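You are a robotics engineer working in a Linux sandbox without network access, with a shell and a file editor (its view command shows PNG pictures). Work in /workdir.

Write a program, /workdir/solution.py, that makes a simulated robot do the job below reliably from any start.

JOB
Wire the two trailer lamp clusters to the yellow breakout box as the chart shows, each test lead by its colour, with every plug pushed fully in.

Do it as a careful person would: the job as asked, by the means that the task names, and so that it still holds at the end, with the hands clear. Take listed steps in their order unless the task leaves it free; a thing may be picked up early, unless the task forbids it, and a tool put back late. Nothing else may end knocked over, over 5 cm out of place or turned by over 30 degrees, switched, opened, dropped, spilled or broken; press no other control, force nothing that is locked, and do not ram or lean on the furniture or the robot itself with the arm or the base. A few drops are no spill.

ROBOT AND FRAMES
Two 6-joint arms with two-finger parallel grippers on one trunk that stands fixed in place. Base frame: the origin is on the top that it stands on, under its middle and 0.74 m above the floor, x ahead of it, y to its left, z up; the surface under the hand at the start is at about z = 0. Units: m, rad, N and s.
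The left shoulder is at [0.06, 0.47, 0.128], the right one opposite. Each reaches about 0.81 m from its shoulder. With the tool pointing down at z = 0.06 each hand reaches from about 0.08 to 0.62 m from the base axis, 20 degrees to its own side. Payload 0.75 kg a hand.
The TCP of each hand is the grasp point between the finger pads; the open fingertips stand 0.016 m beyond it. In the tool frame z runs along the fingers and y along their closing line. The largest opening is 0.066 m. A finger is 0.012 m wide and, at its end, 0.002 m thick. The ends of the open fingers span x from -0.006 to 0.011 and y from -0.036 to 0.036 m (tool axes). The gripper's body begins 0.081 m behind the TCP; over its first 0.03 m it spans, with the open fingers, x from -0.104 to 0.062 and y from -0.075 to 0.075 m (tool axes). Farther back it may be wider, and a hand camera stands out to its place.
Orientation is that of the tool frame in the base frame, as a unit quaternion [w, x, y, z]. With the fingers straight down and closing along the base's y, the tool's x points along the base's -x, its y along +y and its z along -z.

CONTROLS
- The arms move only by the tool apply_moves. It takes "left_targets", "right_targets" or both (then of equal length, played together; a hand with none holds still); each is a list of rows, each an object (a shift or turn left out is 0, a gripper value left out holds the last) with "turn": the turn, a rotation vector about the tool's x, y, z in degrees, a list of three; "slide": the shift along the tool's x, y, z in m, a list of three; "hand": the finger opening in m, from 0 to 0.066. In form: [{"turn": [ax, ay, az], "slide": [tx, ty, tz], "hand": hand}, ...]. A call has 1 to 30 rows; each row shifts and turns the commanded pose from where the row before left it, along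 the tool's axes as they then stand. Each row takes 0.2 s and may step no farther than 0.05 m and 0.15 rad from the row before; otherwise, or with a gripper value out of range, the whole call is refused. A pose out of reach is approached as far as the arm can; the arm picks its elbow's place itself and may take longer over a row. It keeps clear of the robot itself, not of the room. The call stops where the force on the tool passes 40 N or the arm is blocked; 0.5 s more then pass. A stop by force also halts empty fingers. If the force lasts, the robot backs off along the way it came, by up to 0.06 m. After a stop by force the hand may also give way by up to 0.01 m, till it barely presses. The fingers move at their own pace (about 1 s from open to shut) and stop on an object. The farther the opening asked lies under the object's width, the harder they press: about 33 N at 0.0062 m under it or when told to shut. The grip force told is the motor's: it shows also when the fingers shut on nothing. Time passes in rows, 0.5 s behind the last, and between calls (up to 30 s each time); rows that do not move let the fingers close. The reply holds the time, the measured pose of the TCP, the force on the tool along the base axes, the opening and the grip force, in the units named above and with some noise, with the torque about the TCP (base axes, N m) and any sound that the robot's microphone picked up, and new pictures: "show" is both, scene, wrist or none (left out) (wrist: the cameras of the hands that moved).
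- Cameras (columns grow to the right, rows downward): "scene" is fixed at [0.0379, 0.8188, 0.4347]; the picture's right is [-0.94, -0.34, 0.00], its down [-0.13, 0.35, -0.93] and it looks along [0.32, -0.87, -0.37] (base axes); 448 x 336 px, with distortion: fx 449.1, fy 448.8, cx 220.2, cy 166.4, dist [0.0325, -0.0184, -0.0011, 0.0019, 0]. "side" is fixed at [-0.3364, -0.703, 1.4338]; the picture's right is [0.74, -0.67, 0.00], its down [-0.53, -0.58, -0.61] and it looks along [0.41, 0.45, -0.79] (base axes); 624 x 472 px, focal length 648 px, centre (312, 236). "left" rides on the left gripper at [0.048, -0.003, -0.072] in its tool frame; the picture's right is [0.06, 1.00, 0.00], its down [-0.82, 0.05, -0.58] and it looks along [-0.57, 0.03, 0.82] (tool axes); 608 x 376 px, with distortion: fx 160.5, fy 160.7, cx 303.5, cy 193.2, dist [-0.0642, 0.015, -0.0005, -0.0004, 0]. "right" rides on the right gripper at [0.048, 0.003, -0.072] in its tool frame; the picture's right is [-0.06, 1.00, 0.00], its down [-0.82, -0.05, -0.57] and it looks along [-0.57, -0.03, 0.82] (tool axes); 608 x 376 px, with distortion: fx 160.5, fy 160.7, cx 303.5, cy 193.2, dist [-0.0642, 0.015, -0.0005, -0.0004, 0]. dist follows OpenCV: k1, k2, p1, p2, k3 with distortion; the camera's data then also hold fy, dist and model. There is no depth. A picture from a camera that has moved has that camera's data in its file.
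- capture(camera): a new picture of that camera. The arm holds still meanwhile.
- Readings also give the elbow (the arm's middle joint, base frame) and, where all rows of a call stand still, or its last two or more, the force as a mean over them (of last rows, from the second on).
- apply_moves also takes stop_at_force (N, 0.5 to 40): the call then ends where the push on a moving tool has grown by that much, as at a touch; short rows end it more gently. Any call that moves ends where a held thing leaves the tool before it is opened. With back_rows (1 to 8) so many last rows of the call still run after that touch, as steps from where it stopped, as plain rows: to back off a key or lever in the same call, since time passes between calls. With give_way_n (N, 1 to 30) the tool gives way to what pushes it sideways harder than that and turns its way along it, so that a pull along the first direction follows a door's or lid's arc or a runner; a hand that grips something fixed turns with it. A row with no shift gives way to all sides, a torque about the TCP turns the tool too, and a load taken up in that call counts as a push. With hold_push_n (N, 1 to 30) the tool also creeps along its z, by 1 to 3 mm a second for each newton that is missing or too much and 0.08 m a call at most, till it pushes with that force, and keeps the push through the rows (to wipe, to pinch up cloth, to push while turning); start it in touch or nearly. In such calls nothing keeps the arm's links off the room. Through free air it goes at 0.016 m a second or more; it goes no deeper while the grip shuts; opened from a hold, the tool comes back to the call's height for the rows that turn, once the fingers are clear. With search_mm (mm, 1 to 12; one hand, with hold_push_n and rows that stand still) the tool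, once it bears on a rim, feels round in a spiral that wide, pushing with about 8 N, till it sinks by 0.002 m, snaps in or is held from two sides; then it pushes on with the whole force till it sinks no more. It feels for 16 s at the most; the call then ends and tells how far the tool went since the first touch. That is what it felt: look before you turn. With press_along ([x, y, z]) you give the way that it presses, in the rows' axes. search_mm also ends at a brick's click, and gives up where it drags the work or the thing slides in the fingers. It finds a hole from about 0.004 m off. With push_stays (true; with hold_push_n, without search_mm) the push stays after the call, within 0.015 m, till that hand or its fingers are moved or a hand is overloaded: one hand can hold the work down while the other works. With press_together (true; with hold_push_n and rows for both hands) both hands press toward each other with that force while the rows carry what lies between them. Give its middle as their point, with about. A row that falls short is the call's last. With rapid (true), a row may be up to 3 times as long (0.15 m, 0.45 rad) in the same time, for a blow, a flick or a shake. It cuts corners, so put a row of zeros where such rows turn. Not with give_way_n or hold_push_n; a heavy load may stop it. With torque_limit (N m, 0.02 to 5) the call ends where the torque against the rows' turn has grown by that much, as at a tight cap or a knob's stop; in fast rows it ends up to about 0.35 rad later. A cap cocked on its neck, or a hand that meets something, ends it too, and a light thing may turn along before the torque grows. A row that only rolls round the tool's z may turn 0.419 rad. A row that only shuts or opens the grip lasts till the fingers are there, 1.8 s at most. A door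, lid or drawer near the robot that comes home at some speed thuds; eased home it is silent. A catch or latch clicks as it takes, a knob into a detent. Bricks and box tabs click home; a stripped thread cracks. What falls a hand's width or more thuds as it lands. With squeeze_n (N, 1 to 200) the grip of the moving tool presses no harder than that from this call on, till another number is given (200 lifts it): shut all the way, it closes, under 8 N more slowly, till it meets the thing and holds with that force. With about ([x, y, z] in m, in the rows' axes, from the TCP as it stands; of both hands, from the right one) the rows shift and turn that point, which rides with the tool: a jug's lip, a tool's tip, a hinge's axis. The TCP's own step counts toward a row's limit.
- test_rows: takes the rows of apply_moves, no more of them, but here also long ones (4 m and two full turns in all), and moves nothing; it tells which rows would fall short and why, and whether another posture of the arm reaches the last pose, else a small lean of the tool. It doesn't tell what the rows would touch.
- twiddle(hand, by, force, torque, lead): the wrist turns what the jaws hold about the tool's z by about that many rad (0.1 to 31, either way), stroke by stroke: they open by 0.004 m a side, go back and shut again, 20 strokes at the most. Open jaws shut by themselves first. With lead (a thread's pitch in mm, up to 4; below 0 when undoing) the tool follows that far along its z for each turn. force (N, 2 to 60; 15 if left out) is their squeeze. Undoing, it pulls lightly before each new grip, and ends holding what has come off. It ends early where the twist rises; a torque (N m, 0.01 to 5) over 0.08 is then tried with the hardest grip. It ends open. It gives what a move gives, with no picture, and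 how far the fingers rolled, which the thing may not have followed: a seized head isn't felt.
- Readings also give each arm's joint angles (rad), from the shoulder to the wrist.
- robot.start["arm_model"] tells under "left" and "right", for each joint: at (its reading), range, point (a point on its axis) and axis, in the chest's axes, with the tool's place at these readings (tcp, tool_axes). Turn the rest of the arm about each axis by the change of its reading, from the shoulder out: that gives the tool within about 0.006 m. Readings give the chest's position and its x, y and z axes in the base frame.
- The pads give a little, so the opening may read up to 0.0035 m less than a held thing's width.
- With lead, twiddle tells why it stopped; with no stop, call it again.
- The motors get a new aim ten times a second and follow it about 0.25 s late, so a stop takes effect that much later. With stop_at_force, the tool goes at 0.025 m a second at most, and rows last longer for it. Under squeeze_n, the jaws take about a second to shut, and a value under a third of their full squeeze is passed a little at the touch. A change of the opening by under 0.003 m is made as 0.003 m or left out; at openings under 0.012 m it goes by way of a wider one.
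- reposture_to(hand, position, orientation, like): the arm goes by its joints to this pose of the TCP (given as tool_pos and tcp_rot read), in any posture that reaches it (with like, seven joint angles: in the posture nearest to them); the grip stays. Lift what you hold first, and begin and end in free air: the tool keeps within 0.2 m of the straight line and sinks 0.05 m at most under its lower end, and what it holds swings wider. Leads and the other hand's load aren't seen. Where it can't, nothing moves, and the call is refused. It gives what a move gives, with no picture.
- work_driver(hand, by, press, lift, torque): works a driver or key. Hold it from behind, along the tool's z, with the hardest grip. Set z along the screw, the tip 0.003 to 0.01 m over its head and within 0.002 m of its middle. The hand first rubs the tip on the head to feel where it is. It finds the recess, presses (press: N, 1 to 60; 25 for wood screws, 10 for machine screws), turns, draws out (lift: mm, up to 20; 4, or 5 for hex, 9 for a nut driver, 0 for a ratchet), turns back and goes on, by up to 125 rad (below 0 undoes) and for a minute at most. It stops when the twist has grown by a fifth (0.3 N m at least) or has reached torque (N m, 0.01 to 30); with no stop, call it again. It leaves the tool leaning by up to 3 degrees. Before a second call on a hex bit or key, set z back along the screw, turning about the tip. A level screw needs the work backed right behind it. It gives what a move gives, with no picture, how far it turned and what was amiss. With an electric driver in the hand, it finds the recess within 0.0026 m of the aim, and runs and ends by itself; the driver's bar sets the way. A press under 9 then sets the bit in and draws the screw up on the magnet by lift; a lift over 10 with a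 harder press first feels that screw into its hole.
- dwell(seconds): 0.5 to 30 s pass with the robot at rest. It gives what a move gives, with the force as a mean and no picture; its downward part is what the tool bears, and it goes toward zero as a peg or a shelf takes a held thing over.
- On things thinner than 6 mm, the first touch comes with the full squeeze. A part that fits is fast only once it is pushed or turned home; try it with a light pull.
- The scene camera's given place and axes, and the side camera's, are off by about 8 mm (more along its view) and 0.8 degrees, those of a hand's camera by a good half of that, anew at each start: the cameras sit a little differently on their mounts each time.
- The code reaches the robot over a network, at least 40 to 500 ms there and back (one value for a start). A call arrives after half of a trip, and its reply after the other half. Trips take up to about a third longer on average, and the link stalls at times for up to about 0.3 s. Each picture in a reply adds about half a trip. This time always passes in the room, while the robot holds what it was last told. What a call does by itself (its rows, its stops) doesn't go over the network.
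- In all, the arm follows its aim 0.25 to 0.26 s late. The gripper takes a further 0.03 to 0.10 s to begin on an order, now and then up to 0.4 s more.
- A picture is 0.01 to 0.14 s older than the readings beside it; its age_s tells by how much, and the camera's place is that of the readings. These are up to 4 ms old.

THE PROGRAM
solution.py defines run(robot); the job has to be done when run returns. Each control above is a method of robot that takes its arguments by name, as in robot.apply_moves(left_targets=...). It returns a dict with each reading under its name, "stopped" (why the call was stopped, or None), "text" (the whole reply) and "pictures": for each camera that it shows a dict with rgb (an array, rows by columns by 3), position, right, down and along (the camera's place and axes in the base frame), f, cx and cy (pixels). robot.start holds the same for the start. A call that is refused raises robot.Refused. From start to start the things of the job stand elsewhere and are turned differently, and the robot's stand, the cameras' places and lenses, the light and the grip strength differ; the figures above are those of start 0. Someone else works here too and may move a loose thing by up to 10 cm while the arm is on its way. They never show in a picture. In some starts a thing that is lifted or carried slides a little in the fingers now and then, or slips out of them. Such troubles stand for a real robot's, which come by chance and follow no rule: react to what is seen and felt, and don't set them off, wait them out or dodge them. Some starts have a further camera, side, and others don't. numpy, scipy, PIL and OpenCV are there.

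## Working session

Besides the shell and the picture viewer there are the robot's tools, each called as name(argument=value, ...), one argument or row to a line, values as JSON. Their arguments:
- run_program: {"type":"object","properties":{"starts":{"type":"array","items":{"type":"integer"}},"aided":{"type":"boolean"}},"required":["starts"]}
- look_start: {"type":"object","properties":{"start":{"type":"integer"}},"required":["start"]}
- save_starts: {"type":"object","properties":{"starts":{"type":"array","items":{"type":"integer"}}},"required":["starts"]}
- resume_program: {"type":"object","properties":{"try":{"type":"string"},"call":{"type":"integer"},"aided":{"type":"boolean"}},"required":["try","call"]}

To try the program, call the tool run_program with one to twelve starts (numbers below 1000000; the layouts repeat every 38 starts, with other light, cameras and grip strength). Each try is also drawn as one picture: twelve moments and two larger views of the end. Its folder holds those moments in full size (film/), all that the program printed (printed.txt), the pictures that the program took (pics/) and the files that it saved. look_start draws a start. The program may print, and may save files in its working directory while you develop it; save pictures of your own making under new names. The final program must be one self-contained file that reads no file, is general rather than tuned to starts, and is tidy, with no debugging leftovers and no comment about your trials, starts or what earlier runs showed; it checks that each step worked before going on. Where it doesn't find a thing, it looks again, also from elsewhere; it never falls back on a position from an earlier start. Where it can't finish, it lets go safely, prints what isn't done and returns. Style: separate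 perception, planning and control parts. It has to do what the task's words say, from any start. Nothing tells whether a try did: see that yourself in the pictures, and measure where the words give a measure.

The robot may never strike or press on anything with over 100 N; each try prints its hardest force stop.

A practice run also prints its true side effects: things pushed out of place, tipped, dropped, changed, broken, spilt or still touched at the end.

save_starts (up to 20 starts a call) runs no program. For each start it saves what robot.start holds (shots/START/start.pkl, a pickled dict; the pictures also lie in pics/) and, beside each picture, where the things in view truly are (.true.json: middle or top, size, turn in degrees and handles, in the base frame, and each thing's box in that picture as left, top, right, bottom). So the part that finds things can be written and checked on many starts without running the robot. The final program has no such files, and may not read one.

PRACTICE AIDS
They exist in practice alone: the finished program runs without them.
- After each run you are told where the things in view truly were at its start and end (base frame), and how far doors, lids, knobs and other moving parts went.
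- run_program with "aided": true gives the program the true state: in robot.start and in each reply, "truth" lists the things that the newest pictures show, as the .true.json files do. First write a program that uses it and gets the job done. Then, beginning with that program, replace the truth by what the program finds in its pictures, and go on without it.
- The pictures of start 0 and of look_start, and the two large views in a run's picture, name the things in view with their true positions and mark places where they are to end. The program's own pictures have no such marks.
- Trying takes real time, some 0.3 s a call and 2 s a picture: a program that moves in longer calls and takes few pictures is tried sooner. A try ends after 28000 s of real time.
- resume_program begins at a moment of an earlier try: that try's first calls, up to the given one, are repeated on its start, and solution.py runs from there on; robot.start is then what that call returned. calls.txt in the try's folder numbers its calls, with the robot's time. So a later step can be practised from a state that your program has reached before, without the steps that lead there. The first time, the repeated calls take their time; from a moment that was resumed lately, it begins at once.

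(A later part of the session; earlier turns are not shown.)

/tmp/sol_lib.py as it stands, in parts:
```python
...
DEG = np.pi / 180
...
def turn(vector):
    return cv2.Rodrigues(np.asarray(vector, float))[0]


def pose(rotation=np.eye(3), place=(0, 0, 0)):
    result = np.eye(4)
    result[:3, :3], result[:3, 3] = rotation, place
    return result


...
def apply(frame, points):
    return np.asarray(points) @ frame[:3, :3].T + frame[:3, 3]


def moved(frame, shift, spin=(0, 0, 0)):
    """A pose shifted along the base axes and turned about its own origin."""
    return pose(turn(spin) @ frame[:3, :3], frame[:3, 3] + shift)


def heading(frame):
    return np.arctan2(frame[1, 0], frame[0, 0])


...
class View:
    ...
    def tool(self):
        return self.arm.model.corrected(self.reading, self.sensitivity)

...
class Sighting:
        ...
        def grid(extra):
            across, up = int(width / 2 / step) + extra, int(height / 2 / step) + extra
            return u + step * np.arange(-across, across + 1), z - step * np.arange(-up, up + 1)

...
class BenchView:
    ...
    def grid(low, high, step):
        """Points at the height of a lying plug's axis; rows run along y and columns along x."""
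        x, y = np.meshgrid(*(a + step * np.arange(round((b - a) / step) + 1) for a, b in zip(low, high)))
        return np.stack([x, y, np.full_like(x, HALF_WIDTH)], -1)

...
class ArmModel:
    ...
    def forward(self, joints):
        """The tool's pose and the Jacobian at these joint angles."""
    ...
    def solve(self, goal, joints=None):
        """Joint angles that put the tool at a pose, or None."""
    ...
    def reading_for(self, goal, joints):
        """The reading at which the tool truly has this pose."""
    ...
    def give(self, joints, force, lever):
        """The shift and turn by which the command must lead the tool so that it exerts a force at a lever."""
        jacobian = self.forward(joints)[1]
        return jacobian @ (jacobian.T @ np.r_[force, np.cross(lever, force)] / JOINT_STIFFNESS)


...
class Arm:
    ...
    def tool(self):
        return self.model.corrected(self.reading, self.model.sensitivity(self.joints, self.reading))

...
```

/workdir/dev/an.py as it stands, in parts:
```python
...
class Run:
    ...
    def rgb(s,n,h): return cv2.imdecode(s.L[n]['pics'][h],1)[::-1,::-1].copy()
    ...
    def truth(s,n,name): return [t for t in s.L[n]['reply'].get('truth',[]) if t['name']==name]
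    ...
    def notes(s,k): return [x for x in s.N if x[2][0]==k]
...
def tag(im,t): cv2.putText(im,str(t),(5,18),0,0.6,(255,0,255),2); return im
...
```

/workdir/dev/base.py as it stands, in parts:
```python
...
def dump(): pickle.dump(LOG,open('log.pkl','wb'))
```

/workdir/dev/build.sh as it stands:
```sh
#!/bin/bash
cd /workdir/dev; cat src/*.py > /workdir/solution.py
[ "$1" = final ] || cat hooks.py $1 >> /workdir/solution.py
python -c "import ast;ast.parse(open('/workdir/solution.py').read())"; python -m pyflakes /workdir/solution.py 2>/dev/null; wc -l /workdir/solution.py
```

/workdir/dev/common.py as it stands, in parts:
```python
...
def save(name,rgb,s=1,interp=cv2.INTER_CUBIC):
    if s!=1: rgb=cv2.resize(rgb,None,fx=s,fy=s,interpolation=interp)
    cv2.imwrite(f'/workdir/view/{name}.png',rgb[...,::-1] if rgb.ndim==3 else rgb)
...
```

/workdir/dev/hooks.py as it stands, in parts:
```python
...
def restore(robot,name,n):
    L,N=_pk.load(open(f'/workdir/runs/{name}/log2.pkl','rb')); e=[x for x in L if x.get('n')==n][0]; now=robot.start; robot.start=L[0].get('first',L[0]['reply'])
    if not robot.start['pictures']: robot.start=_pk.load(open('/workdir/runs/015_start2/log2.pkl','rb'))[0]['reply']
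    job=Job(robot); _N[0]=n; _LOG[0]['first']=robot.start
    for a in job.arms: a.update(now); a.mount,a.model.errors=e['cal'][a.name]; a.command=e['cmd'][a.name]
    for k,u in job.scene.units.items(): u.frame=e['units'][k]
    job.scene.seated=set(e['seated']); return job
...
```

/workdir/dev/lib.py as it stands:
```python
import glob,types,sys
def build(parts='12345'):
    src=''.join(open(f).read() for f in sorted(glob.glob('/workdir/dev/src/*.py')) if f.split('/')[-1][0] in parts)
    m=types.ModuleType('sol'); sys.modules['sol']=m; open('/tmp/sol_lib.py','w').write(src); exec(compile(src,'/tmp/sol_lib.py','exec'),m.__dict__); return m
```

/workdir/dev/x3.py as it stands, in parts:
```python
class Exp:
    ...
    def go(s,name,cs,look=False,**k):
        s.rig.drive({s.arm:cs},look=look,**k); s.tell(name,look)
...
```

```bash
cd /workdir/dev; sed -i "s/log2.pkl','rb'))\[0\]\['reply'\]/log2.pkl','rb'))[0][0]['reply']/" hooks.py; ./build.sh x3.py
```

```text
1336 /workdir/solution.py
```

resume_program(
  try="024_start2",
  call=126,
  aided=true,
)

```text
start 2: the program ran to its end; ended at 212 s after 17 calls; force stops 0; side effects: yellow test lead a is still touched; picture: runs/027_start2/film.png
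truly, at the start (base frame, m): yellow test lead middle [0.221, 0.095, 0.003]; yellow plug middle [0.339, 0.119, 0.007], turned -88.0 degrees; yellow plug middle [0.341, 0.07, 0.007], turned -90.0 degrees; blue test lead middle [0.262, -0.089, 0.003]; blue plug middle [0.38, -0.063, 0.007], turned -89.0 degrees; blue plug middle [0.381, -0.113, 0.007], turned -89.0 degrees; black test lead middle [0.281, 0.248, 0.003]; black plug middle [0.36, 0.34, 0.007], turned -52.0 degrees; black plug middle [0.39, 0.3, 0.007], turned -52.0 degrees; brown test lead middle [0.215, 0.144, 0.003]; brown plug middle [0.31, 0.221, 0.007], turned -61.0 degrees; brown plug middle [0.329, 0.181, 0.007], turned -65.0 degrees; red test lead middle [0.217, -0.172, 0.003]; red plug middle [0.337, -0.158, 0.007], turned -95.0 degrees; red plug middle [0.333, -0.208, 0.007], turned -95.0 degrees; green test lead middle [0.253, -0.01, 0.003]
truly, at the end (base frame, m): yellow test lead middle [0.29, 0.129, 0.011]; yellow plug middle [0.43, 0.106, 0.035], turned -89.0 degrees; yellow plug middle [0.352, 0.064, 0.007], turned -100.0 degrees; blue test lead middle [0.262, -0.089, 0.003]; blue plug middle [0.38, -0.063, 0.007], turned -89.0 degrees; blue plug middle [0.381, -0.113, 0.007], turned -89.0 degrees; black test lead middle [0.329, 0.208, 0.02]; black plug middle [0.454, 0.266, 0.036], turned -88.0 degrees; black plug middle [0.432, 0.14, 0.036], turned -91.0 degrees; brown test lead middle [0.226, 0.199, 0.005]; brown plug middle [0.327, 0.256, 0.007], turned 127.0 degrees; brown plug middle [0.338, 0.205, 0.007], turned 79.0 degrees; red test lead middle [0.217, -0.172, 0.003]; red plug middle [0.337, -0.158, 0.007], turned -95.0 degrees; red plug middle [0.333, -0.208, 0.007],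 turned -95.0 degrees; green test lead middle [0.253, -0.01, 0.003]
4 [2.5 0.5 0.5] [-9. 10. -0.]  
6 [ 3.1 -0.2  0.4] [-10.   6.  -1.]  
8 [ 5.7 -0.1  0.2] [-10.   5.   3.]  
8 [ 7.6 -0.1  0.2] [-14.  10.   1.]  
9 [ 9.  0. -0.] [-16.  11.   1.]  
10 [10.   0.   0.1] [-19.  12.   2.]  
(10, 'roll') [11.5 -0.2 -1.6] [-18.  13.   1.]  
(10, 'pitch') [11.7 -0.2 -1.4] [-17.  10.  -0.]  
(10, 'yaw') [11.8 -0.2 -1.5] [-15.   5.   6.]  yel 426 105 35 y1 t92; bla 454 266 36 y2 t90;
(12, 'roll') [12.5  0.  -2.2] [-20.  11.   0.]  
(12, 'pitch') [12.8  0.1 -2. ] [-21.  10.   4.]  
(12, 'yaw') [12.9 -0.  -2.2] [-20.   9.   3.]  yel 427 105 35 y1 t92; bla 454 266 36 y2 t90;
(14, 'roll') [13.9  0.1 -2.5] [-22.  13.   3.]  
(14, 'pitch') [14.4 -0.  -2.2] [-21.   7.   6.]  
(14, 'yaw') [14.6 -0.  -2.3] [-18.   3.   6.]  yel 428 105 35 y1 t92; bla 454 266 36 y2 t90;
(16, 'roll') [16.   0.5 -2.4] [-24.  12.   0.]  
(16, 'pitch') [17.6  0.4 -2.2] [-24.  10.   5.] snap 
seated 2 steps 0 pushes 0 mishaps 0 calls 143 t 212.1 cpu 0
```

```bash
cd /workdir/dev; cat >> xh.py <<'EOF'
    def twist(s,F,rolls,fix=np.zeros(3)):
        arm=s.arm; g=arm.model.give(arm.joints,F*s.d,s.lever); adv=(apply(arm.tool,s.tip)-s.p0)@s.d
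        r0=arm.model.reading_for(s.T0,arm.joints); lead=(s.C0-r0)[:3,3]; ls=Rotation.from_matrix(s.C0[:3,:3]@r0[:3,:3].T).as_rotvec(); out=[]
        for a in rolls:
            R=turn(s.d*a*DEG)@turn(-s.y*1.2*DEG)@s.T0[:3,:3]; goal=pose(R,s.p0+adv*s.d+fix-R@s.tip)
            out.append(moved(moved(arm.model.reading_for(goal,arm.joints),lead,ls),g[:3],g[3:]))
        return out
EOF
cat xh.py > x3.py; cat >> x3.py <<'EOF'
def _run(robot):
    e=Exp(robot,'015_start2',92,0,'left',('yellow','black')); d,y,z=e.d,e.y,e.z
    for F in (4,7,9): e.go(F,e.twist(F,[0]))
    for F in (9,9,11,11,11,13,13,13,13,15,15,15,17):
        if not e.rig.heard: e.go(F,e.twist(F,[7,14,7,0,-7,-14,-7,0]),True)
EOF
./build.sh x3.py
```

```text
1342 /workdir/solution.py
```

resume_program(
  try="015_start2",
  call=92,
  aided=true,
)

```text
start 2: the program ran to its end; ended at 156 s after 8 calls; force stops 0; side effects: yellow test lead a is still touched; picture: runs/028_start2/film.png
truly, at the start (base frame, m): yellow test lead middle [0.221, 0.095, 0.003]; yellow plug middle [0.339, 0.119, 0.007], turned -88.0 degrees; yellow plug middle [0.341, 0.07, 0.007], turned -90.0 degrees; blue test lead middle [0.262, -0.089, 0.003]; blue plug middle [0.38, -0.063, 0.007], turned -89.0 degrees; blue plug middle [0.381, -0.113, 0.007], turned -89.0 degrees; black test lead middle [0.281, 0.248, 0.003]; black plug middle [0.36, 0.34, 0.007], turned -52.0 degrees; black plug middle [0.39, 0.3, 0.007], turned -52.0 degrees; brown test lead middle [0.215, 0.144, 0.003]; brown plug middle [0.31, 0.221, 0.007], turned -61.0 degrees; brown plug middle [0.329, 0.181, 0.007], turned -65.0 degrees; red test lead middle [0.217, -0.172, 0.003]; red plug middle [0.337, -0.158, 0.007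], turned -95.0 degrees; red plug middle [0.333, -0.208, 0.007], turned -95.0 degrees; green test lead middle [0.253, -0.01, 0.003]
truly, at the end (base frame, m): yellow test lead middle [0.305, 0.227, 0.012]; yellow plug middle [0.453, 0.312, 0.035], turned -87.0 degrees; yellow plug middle [0.342, 0.075, 0.007], turned -135.0 degrees; blue test lead middle [0.262, -0.089, 0.003]; blue plug middle [0.38, -0.063, 0.007], turned -89.0 degrees; blue plug middle [0.381, -0.113, 0.007], turned -89.0 degrees; black test lead middle [0.329, 0.212, 0.02]; black plug middle [0.454, 0.266, 0.036], turned -88.0 degrees; black plug middle [0.431, 0.14, 0.036], turned -90.0 degrees; brown test lead middle [0.224, 0.226, 0.005]; brown plug middle [0.332, 0.255, 0.008], turned 111.0 degrees; brown plug middle [0.34, 0.205, 0.007], turned 71.0 degrees; red test lead middle [0.217, -0.172, 0.003]; red plug middle [0.337, -0.158, 0.007], turned -95.0 degrees; red plug middle [0.333, -0.208, 0.007], turned -95.0 degrees; green test lead middle [0.253, -0.01, 0.003]
4 [ 2.5  0.2 -0.2] [-2. -0.  1.]  
7 [ 3.4  0.3 -0.2] [-10.   1.   1.]  
9 [ 3.8  0.4 -0.1] [-14.   3.   0.]  
9 [8.3 0.7 0.1] [-7.  4. -5.]  yel 448 312 36 y3 t89; bla 454 266 36 y2 t90;
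9 [ 9.9  1.1 -1.4] [-12.   4.  -4.]  yel 449 312 35 y3 t92; bla 454 266 36 y2 t90;
11 [11.   1.3 -1.3] [-13.   5.  -5.]  yel 450 312 35 y3 t92; bla 454 266 36 y2 t90;
11 [12.5  1.4 -1.6] [-16.   5.  -3.]  yel 452 312 35 y3 t92; bla 454 266 36 y2 t90;
11 [14.2  1.4 -1.4] [-15.   5.  -4.] snap yel 453 312 35 y3 t92; bla 454 266 36 y2 t90;
seated 2 steps 0 pushes 0 mishaps 0 calls 100 t 155.7 cpu 0
```

```bash
cd /workdir/dev; grep -E "^(18[0-9]|19[0-9]|20[0-9]) " ../runs/015_start20/notes.txt | cut -c1-150; grep -E "^(12[0-9]|13[0-9]|14[0-3]|20[6-9]|21[0-9]|22[0-9]) " ../runs/015_start9/notes.txt | cut -c1-150; cat > a4.py <<'EOF'
from an import *
o=[]
for name,ns in (('015_start20',(187,192,193,195,246,248)),('015_start9',(123,128,129,131,216,218))):
    R=Run(name)
    for n in ns:
        n=min(k for k in range(n,n+9) if 'left' in R.L[k].get('pics',{}))
        im=R.rgb(n,'left')[110:250,234:374]; o.append(tag(cv2.resize(im,None,fx=2.3,fy=2.3,interpolation=cv2.INTER_CUBIC),n))
save('a',grid(o,4))
EOF
python a4.py
```

```text
186 t252 STEP black left (box,58L) (0.3,0.244) -6 (0.439,0.135) 1.28
187 t256 hover 0.612 (-5.55e-14,1.5) 0
191 t260 down (-0.734,-1.99,2.75)
192 t261 grip 0.0118 (3.53,3.84,14.2)
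192 t261 hold 0.0118 (-3.61,0,-2.34)
193 t263 hold 0.0118 (0.245,-0,0.173)
194 t265 locate 7 7 (0.052,-0.186,0.151) -0.00518
195 t267 locate 1 1 (-0.0216,0.12,-0.379) 0.00042
199 t270 aim (-5.47,-3.4,-2.52) (-0.172,-0.802)
204 t274 push 2:-6.5 4:-6.5 6:-6.5 8:-6.5 10:-6.5 end 10 -6.54 
206 t276 hold 0.0118 (0.0818,-0,0.0576)
207 t278 locate 7 7 (-0.416,-0.192,0.15) -0.0559
208 t280 locate 1 1 (-0.0139,0.496,-0.258) 0.000268
122 t176 STEP yellow left (left,TURN) (0.393,0.139) -27 (0.439,0.301) -3
123 t180 hover 0.787 (7.5,-2.5) -1
127 t184 down (0.266,-0.624,0.785)
128 t185 grip 0.0118 (4.29,2.24,12.9)
128 t185 hold 0.0118 (2.66e-14,-0,1.78e-14)
129 t188 hold 0.0118 (-0.166,0,-0.111)
130 t190 locate 6 6 (1.65,-0.1,-0.8) 0.0976
131 t192 locate 1 1 (-0.262,-0.398,-1.72) -0.00142
135 t196 aim (-2.34,-0.000586,-1.21) (-0.0573,-1.2)
140 t200 push 2:-3.6 4:-3.6 6:-3.5 8:-3.5 10:-3.5 end 10 -3.51 
142 t203 hold 0.0118 (-0.083,0,-0.0557)
143 t206 locate 7 7 (0.0683,-0.0565,-0.278) -0.0366
206 t278 MISHAP the yellow plug did not find its socket
209 t283 STEP yellow left (left,TURN) (0.416,0.29) 6 (0.44,0.301) -2.05
210 t287 hover 0.634 (-5,0.5) 9
214 t292 down (-0.424,-0.335,1.05)
215 t293 grip 0.0118 (2.96,1.34,13.2)
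215 t293 hold 0.0118 (-4.22,0,-2.87)
216 t295 hold 0.0118 (0.481,-0,0.359)
217 t298 locate 6 6 (-0.383,0.359,-0.143) -0.243
222 t303 aim (-0.0681,0.971,-3.08) (-1.03,-2.35)
226 t307 push 2:5.5 2:10.8 2:15.8 2:21.1 end 2 21.1 
227 t308 MISHAP the yellow plug did not go fully in
```

View /workdir/view/a.png

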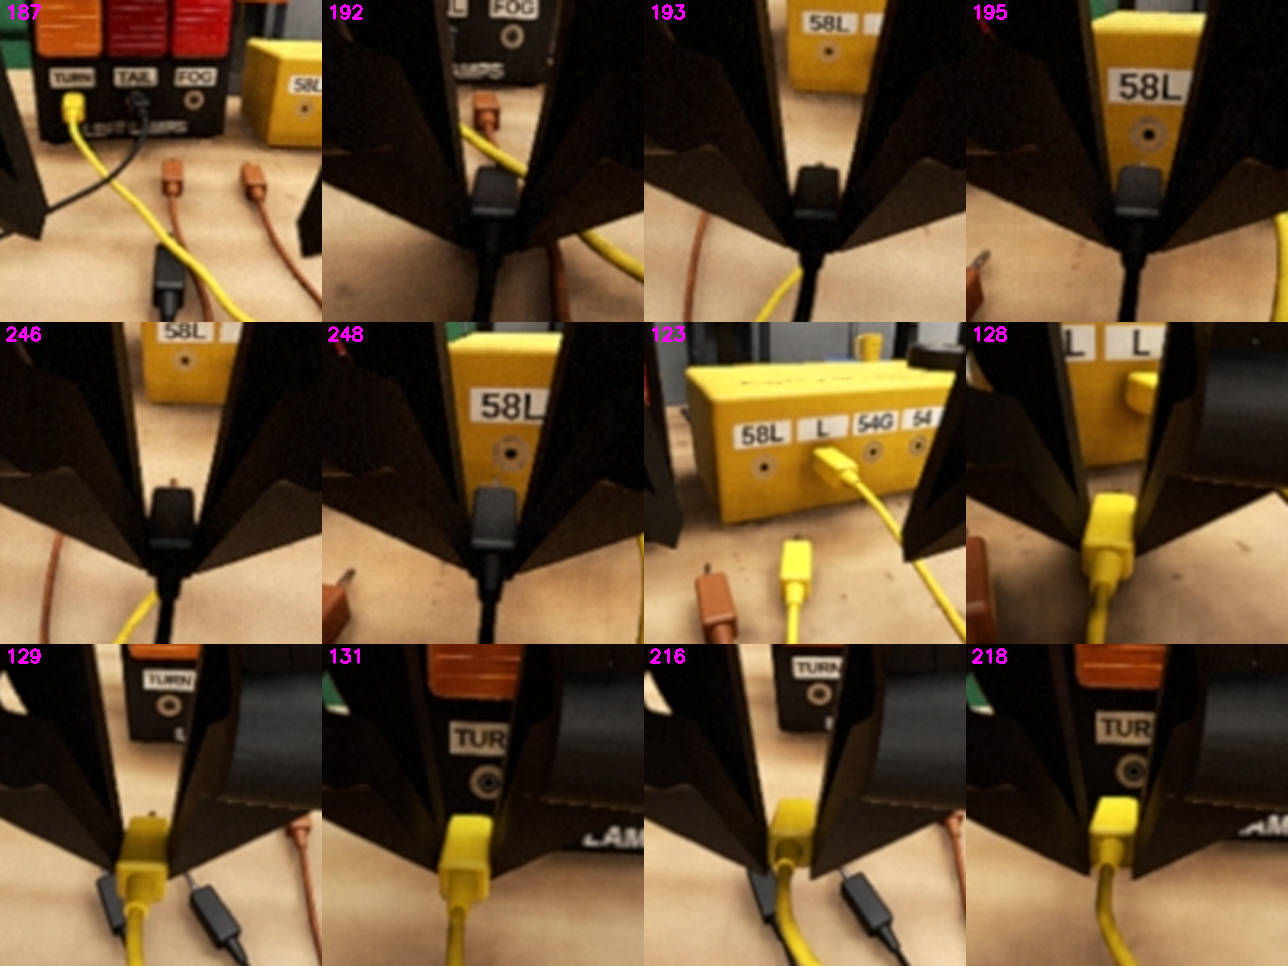

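```bash
cd /workdir/dev; grep -E -B2 "not where" ../runs/015_start9/notes.txt | cut -c1-120|head -4;  grep -E -B2 "not where" ../runs/015_start20/notes.txt | cut -c1-120 | sed -n '1,4p;8,14p'; cat > a4.py <<'EOF'
from an import *
o=[]
for name,ns in (('015_start2',((398,'left'),(403,'left'),(404,'left'),(39,'left'))),('015_start20',((11,'right'),(308,'left')))):
    R=Run(name)
    for n,h in ns:
        n=min(k for k in range(n,n+9) if R.L[k].get('pics',{})); h=h if h in R.L[n]['pics'] else list(R.L[n]['pics'])[0]
        o.append(tag(R.rgb(n,h),f'{n}{h}'))
    if name=='015_start2':
        for n in (403,404): a=R.arm(n,'left'); print(a.tool[:3,3]*1e3,heading(a.tool@np.diag([-1,1,-1,1]))/DEG,R.L[n]['reply']['left_force'],R.L[n]['reply']['left_joint angles'],[(t['centre'],t['yaw']) for t in R.truth(n,'brown plug')])
save('a',grid(o,2))
EOF
python a4.py
```

```text
52 t82 STEP green right (box,R) (0.39,0.0405) 38 (0.438,-0.00131) -3
53 t86 hover 0.788 (1,-1.5) -179
53 t86 MISHAP the green plug was not where it could be gripped
10 t27 STEP green right (right,TURN) (0.348,-0.026) 8 (0.435,-0.204) 1.71
11 t31 hover 0.79 (-5.55e-14,1.5) 179
11 t31 MISHAP the green plug was not where it could be gripped
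14 t35 STEP green right (right,TURN) (0.348,-0.0255) 8 (0.435,-0.204) -3
307 t406 STEP brown left None (0.297,0.016) -51 (0.35,0.02) -1.42
308 t411 hover 0.741 (5.5,2.5) 173
308 t411 MISHAP the brown plug was not where it could be gripped
314 t424 STEP brown left None (0.297,0.0155) -51 (0.35,0.02) -1.42
315 t429 hover 0.737 (4,4) 175
315 t429 MISHAP the brown plug was not where it could be gripped
321 t442 STEP brown left None (0.296,0.0165) -51 (0.35,0.02) -1.42
[384.2 -72.1  20.7] -50.84336135633361 [-9.9, 16.4, 1.7] [1.042, 0.791, 0.0, 1.108, -0.038, 0.717, 0.244] [([0.433, -0.032, 0.036], 91.0), ([0.439, -0.158, 0.036], 92.0)]
[310.5  48.9  87. ] -10.265970933345102 [-6.0, 11.9, -1.3] [1.063, 0.419, 0.0, 1.464, -0.045, 1.084, 0.955] [([0.433, -0.031, 0.036], 90.0), ([0.41, -0.104, 0.036], 48.0)]
```

View /workdir/view/a.png

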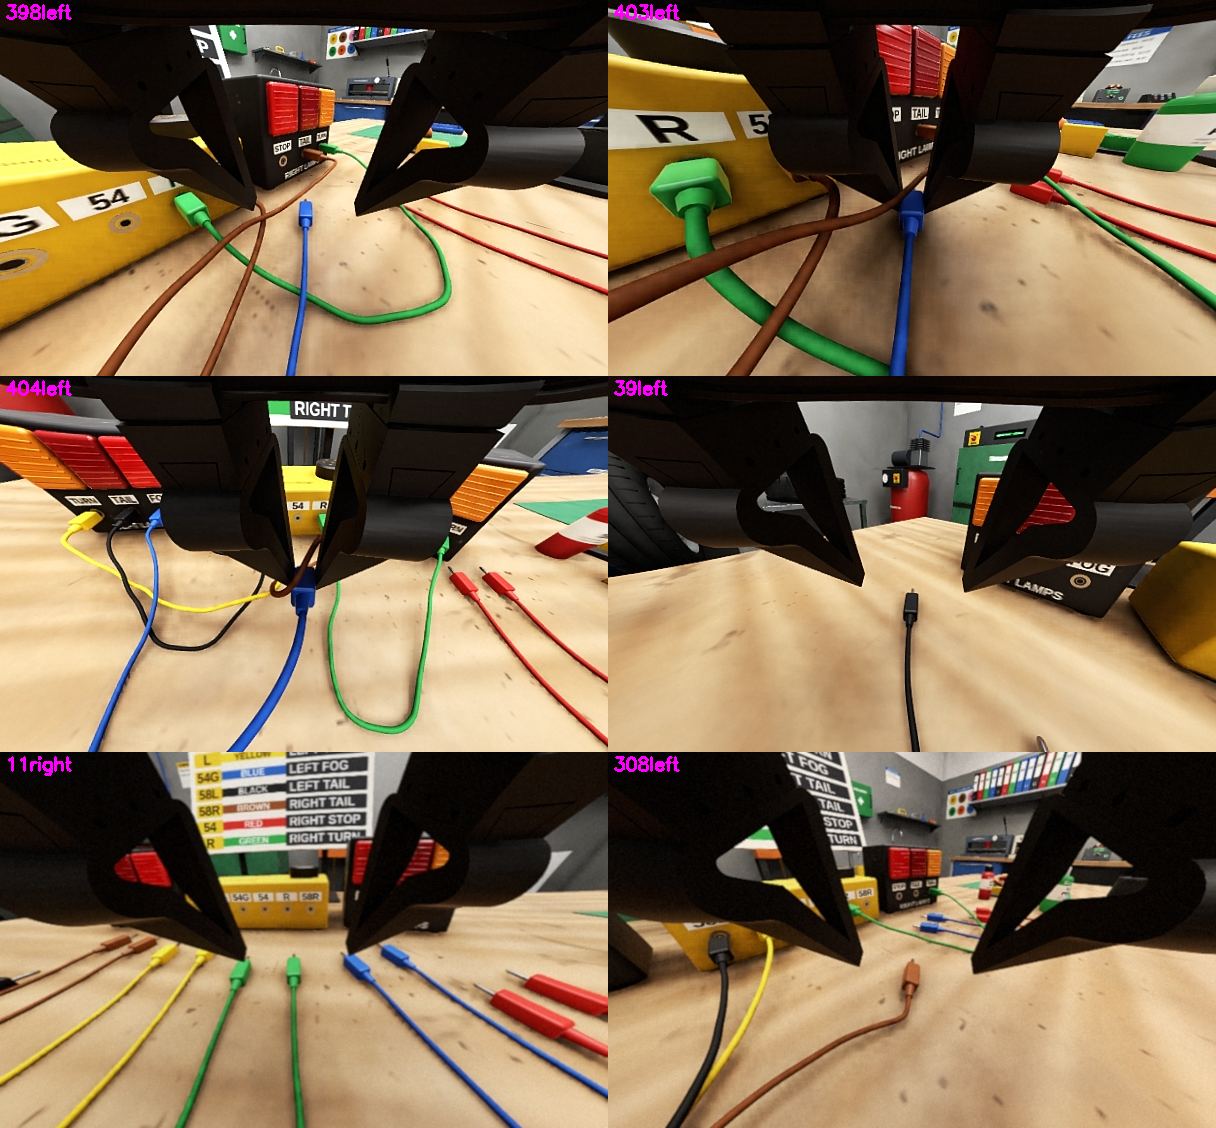

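```bash
cd /workdir/dev; cat > a5.py <<'EOF'
from an import *
rows=[]
for ri,name in enumerate(('015_start2','015_start9','015_start20')):
  R=Run(name); contact=set()
  for (n0,_,w),(n1,_,p) in zip(R.notes('aim'),R.notes('push')): contact|=set(range(n0-1,n1+4))
  for n,_,_ in R.notes('down'): contact|={n,n+1}
  for h in ('left','right'):
    prev=None
    for n in range(8,len(R.L)):
        a=R.arm(n,h); m=a.model; q=m.solve(a.reading,a.joints); qc=m.solve(a.command,a.joints)
        if q is None or qc is None: continue
        if prev is not None and n not in contact and abs(qc-prev[1]).max()>1e-4 and not R.L[n]['reply']['stopped']:
            T,J=m.forward(q); rows.append((ri,h=='right',n,q,qc-q,q-prev[0],J,T,np.array(R.L[n]['reply'][h+'_force'])))
        prev=(q,qc)
pickle.dump(rows,open('lagrows.pkl','wb'))
np.set_printoptions(precision=2,suppress=True)
for ri in range(3):
  for h in (0,1):
    rr=[r for r in rows if r[0]==ri and r[1]==h]
    dq=np.array([r[4] for r in rr])/DEG; mv=np.array([r[5] for r in rr])/DEG
    lev=np.array([r[6][2]+np.cross(r[6][3:].T,-0.12*r[7][:3,2])[:,2] for r in rr])
    out=[]
    for j in range(6):
        k=abs(mv[:,j])>0.3; A=np.c_[np.sign(mv[k,j]),lev[k,j],np.ones(k.sum())]
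        if j==0: A=A[:,[0,2]]
        c=np.linalg.lstsq(A,dq[k,j],rcond=None)[0]; out.append('%s %.2f'%(c,np.std(dq[k,j]-A@c)))
    print(ri,h,len(rr),' | '.join(out))
EOF
python a5.py
```

```text
0 0 174 [0.06 0.08] 0.29 | [ 0.36  1.11 -0.  ] 0.32 | [0.4  2.48 0.25] 0.35 | [ 0.11 -0.34 -0.25] 0.31 | [ 0.21 -2.23  0.18] 0.40 | [    0.11 -4460.08     0.33] 0.39
0 1 152 [-0.64  0.32] 2.96 | [ 1.17 21.9   8.7 ] 8.73 | [ -1.1  151.94  45.87] 14.75 | [ 0.42 -3.54 -0.96] 4.57 | [  -1.76 -155.64   -1.53] 8.68 | [      2.53 -483749.21       4.39] 9.44
1 0 233 [ 0.1  -0.03] 0.24 | [ 0.23  0.39 -0.21] 0.31 | [0.4  4.62 0.43] 0.29 | [ 0.03 -1.38  0.33] 0.33 | [ 0.32 -4.39  0.25] 0.27 | [     0.03 -20655.13     -0.25] 0.36
1 1 115 [0.03 0.23] 0.32 | [0.63 2.73 0.39] 0.27 | [ 0.44 -1.53 -0.88] 0.34 | [ 0.17  3.23 -0.19] 0.17 | [0.07 7.8  0.1 ] 0.28 | [    0.21 12681.58     0.54] 0.34
2 0 177 [ 0.2  -0.21] 0.35 | [0.58 3.56 0.53] 0.35 | [ 0.3  -7.74 -2.37] 0.48 | [ 0.14 13.87  0.52] 0.28 | [ 0.19 15.45 -0.23] 0.48 | [    0.14 13405.47    -0.49] 0.48
2 1 120 [ 0.19 -0.22] 0.29 | [0.6  3.71 0.6 ] 0.35 | [ 0.36 -8.36 -2.67] 0.43 | [ 0.18 11.02  0.32] 0.15 | [ 0.21  0.69 -0.06] 0.32 | [   0.27 5331.86   -0.34] 0.31
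```

```bash
cd /workdir/dev; cat build.sh; wc -l src/*; cat src/1_base.py src/2_camera.py
```

```text
#!/bin/bash
cd /workdir/dev; cat src/*.py > /workdir/solution.py
[ "$1" = final ] || cat hooks.py $1 >> /workdir/solution.py
python -c "import ast;ast.parse(open('/workdir/solution.py').read())"; python -m pyflakes /workdir/solution.py 2>/dev/null; wc -l /workdir/solution.py
   90 src/1_base.py
  135 src/2_camera.py
  221 src/3_units.py
  185 src/4_plugs.py
   87 src/5_arm.py
  190 src/6_plan.py
  120 src/7_control.py
  238 src/8_job.py
 1266 total
"""Wire two trailer lamp clusters to the yellow breakout box with six coloured test leads.

Parts: the job and its things, perception, planning, control, and the work itself.
Lengths are in metres unless multiplied by MM; poses are 4 x 4 matrices.
"""
from dataclasses import dataclass

import cv2
import numpy as np
from scipy.optimize import least_squares
from scipy.spatial.transform import Rotation

MM = 1e-3
DEG = np.pi / 180

# ======================================================================================
# The job and its things
# ======================================================================================

# The wiring chart: each lead joins a socket of the box to a socket of a lamp cluster.
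CHART = {
    "yellow": (("box", "L"), ("left", "TURN")),
    "blue": (("box", "54G"), ("left", "FOG")),
    "black": (("box", "58L"), ("left", "TAIL")),
    "brown": (("box", "58R"), ("right", "TAIL")),
    "red": (("box", "54"), ("right", "STOP")),
    "green": (("box", "R"), ("right", "TURN")),
}
COLOUR_OF = {socket: colour for colour, sockets in CHART.items() for socket in sockets}

# A plug's frame lies in the middle of its body, with x toward the pin and z up.
HALF_BODY = 13 * MM
HALF_WIDTH = 6.5 * MM
PIN = 14 * MM
PIN_TIP = np.array([HALF_BODY + PIN, 0, 0])

# A unit's frame lies on the bench under the middle of its face, with x into the face and z up.
SOCKET_HEIGHT = 36 * MM

# Outline of one finger as the hand's camera sees it (tool frame, y from the pad outward).
FINGER = np.array([[-27.6, 7.7, -60], [0.2, 0, 16], [9.9, 0, 16], [9.9, 2.1, 16], [21.1, 26.2, -40]]) * MM
FINGER_HEEL = FINGER[2]
WIDE_OPEN = 66 * MM


def turn(vector):
    return cv2.Rodrigues(np.asarray(vector, float))[0]


def pose(rotation=np.eye(3), place=(0, 0, 0)):
    result = np.eye(4)
    result[:3, :3], result[:3, 3] = rotation, place
    return result


def flat(x, y, yaw=0.0, z=0.0):
    """The pose of a level thing."""
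    return pose(turn([0, 0, yaw]), [x, y, z])


def inverse(frame):
    return pose(frame[:3, :3].T, -frame[:3, :3].T @ frame[:3, 3])


def apply(frame, points):
    return np.asarray(points) @ frame[:3, :3].T + frame[:3, 3]


def moved(frame, shift, spin=(0, 0, 0)):
    """A pose shifted along the base axes and turned about its own origin."""
    return pose(turn(spin) @ frame[:3, :3], frame[:3, 3] + shift)


def heading(frame):
    return np.arctan2(frame[1, 0], frame[0, 0])


def wrap(angle):
    return (angle + np.pi) % (2 * np.pi) - np.pi


def tilted(tilt, yaw=0.0):
    """The tool's orientation with the fingers leaning forward from straight down."""
    return turn([0, 0, yaw]) @ turn([0, -tilt, 0]) @ np.diag([-1.0, 1.0, -1.0])


def corners(low, high):
    return np.stack(np.meshgrid(*zip(low, high)), -1).reshape(-1, 3)


# ======================================================================================
# Perception: cameras
# ======================================================================================


def sample(image, pixels, mode=cv2.INTER_LINEAR):
    pixels = np.asarray(pixels, np.float32)
    return cv2.remap(image, pixels[..., 0], pixels[..., 1], mode)


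def fill_hull(image, pixels, value):
    hull = cv2.convexHull(np.clip(pixels, -5000, 5000).astype(np.float32))
    cv2.fillConvexPoly(image, np.round(hull * 16).astype(np.int32), value, shift=4)


class Lens:
    def __init__(self, picture):
        self.focal = np.array([picture["f"], picture.get("fy", picture["f"])])
        self.centre = np.array([picture["cx"], picture["cy"]])
        self.distortion = np.array(picture.get("dist", np.zeros(5)), float)
        self.shape = picture["rgb"].shape[:2]

    def project(self, points):
        """Pixels of points given in the camera's frame."""
        depth = np.maximum(points[..., 2], MM)
        x, y = points[..., 0] / depth, points[..., 1] / depth
        k1, k2, p1, p2, k3 = self.distortion
        r2 = np.minimum(x * x + y * y, 9)
        gain = 1 + r2 * (k1 + r2 * (k2 + r2 * k3))
        bent = [x * gain + 2 * p1 * x * y + p2 * (r2 + 2 * x * x), y * gain + p1 * (r2 + 2 * y * y) + 2 * p2 * x * y]
        return np.stack(bent, -1) * self.focal + self.centre


def finger_points(mount, side, opening):
    """One finger's outline in the camera's frame."""
    return apply(inverse(mount), (FINGER + [0, opening / 2, 0]) * [1, side, 1])


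def finger_edges(lens, mount, opening):
    """Pixels along the edges of both fingers, with the outward normal at each."""
    pixels, normals = [], []
    for side in (1, -1):
        outline = finger_points(mount, side, opening)
        for a, b, span in ((0, 1, (0.05, 0.93, 16)), (1, 2, (0.3, 0.7, 4)), (3, 4, (0.08, 0.75, 14))):
            edge = outline[b] - outline[a]
            points = outline[a] + np.linspace(*span)[:, None] * edge
            along = lens.project(points + 0.01 * edge) - lens.project(points)
            pixels.append(lens.project(points))
            normals.append(side * along[:, ::-1] * [1, -1] / np.linalg.norm(along, axis=1)[:, None])
    return np.vstack(pixels), np.vstack(normals)


def fit_mount(lens, nominal, shots):
    """The camera's true pose on the hand, from pictures (opening, rgb) of the fingers over the bare bench.

    Also returns the share of the fingers' outline that agrees with it."""
    shots = [(opening, rgb.max(2).astype(np.float32)) for opening, rgb in shots]

    def mount(x):
        return nominal @ pose(turn(x[3:]), x[:3])

    def contrast(x):
        pixels, normals = finger_edges(lens, mount(x), shots[0][0])
        outside, inside = sample(shots[0][1], np.stack([pixels + 3 * normals, pixels - 3 * normals]))
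        return np.mean(outside - inside)

    def seen_edges(opening, grey, x, reach):
        pixels, normals = finger_edges(lens, mount(x), opening)
        steps = np.arange(-reach, reach + 0.01, 0.25)
        profile = sample(grey, pixels[:, None] + normals[:, None] * steps[:, None])
        dark, light = np.median(profile[:, :4], 1)[:, None], np.median(profile[:, -4:], 1)[:, None]
        lit = np.clip((profile - dark) / (light - dark + 1e-3), 0, 1).sum(1) * 0.25
        return opening, pixels + normals * (reach + 0.125 - lit)[:, None], (light - dark)[:, 0] > 60

    def misfit(x, edges):
        parts = [x / 0.01]
        for opening, seen, clear in edges:
            pixels, normals = finger_edges(lens, mount(x), opening)
            parts.append(((seen - pixels) * normals).sum(1)[clear] / 0.3)
        return np.concatenate(parts)

    grid = np.mgrid[-12:13:2, -12:13:2, -25:26:5].reshape(3, -1).T * MM
    x = max(np.c_[grid, 0 * grid], key=contrast)
    for reach in (7, 5, 3.5):
        edges = [seen_edges(opening, grey, x, reach) for opening, grey in shots]
        fit = least_squares(misfit, x, x_scale=0.01, loss="cauchy", args=(edges,))
        x = fit.x
    return mount(x), np.sum(abs(fit.fun[6:]) < 2) / sum(len(seen) for _, seen, _ in edges)


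def clear_of_fingers(lens, mount, opening):
    """A mask of the pixels that the gripper does not hide."""
    mask = np.ones(lens.shape, np.uint8)
    for side in (1, -1):
        root, toe, heel, rim, back = finger_points(mount, side, opening)
        inner = lens.project(np.vstack([np.linspace(root, toe, 8), heel]))
        outer = lens.project(np.linspace(rim, rim + 0.85 * (back - rim), 8))
        knee = outer[-1]
        out, up = np.sign(knee[0] - inner[-1, 0]), np.sign(inner[0, 1] - inner[-1, 1])
        far_side, far_top = lens.centre + [400 * out, 300 * up]
        beyond = [knee + [30 * out, -8 * up], [far_side, knee[1] - 20 * up], [far_side, far_top], [inner[0, 0], far_top]]
        cv2.fillPoly(mask, [np.round(np.vstack([inner, outer, beyond]) * 16).astype(np.int32)], 0, shift=4)
    return cv2.erode(mask, np.ones((3, 3)))


class View:
    """A picture of a hand's camera, with the state of the arm that took it."""

    def __init__(self, arm, rgb):
        self.arm, self.lens, self.rgb = arm, arm.lens, rgb
        self.image = rgb.astype(np.float32)
        self.reading, self.opening = arm.reading, arm.opening
        self.sensitivity = arm.model.sensitivity(arm.joints, arm.reading)
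        self.clear = clear_of_fingers(arm.lens, arm.mount, arm.opening)

    @property
    def tool(self):
        return self.arm.model.corrected(self.reading, self.sensitivity)

    @property
    def camera(self):
        return self.tool @ self.arm.mount

    def project(self, points):
        return self.lens.project(apply(inverse(self.camera), points))

    def hide(self, mask, frame, low, high):
        """Clears the part of a mask that a box, given in its own frame, covers."""
        points = np.stack(np.meshgrid(*np.linspace(low, high, 5).T), -1).reshape(-1, 3)
        points = apply(inverse(self.camera) @ frame, points)
        points = points[points[:, 2] > 0.3 * np.linalg.norm(points, axis=1)]
        if len(points) > 2:
            fill_hull(mask, self.lens.project(points), 0)
```

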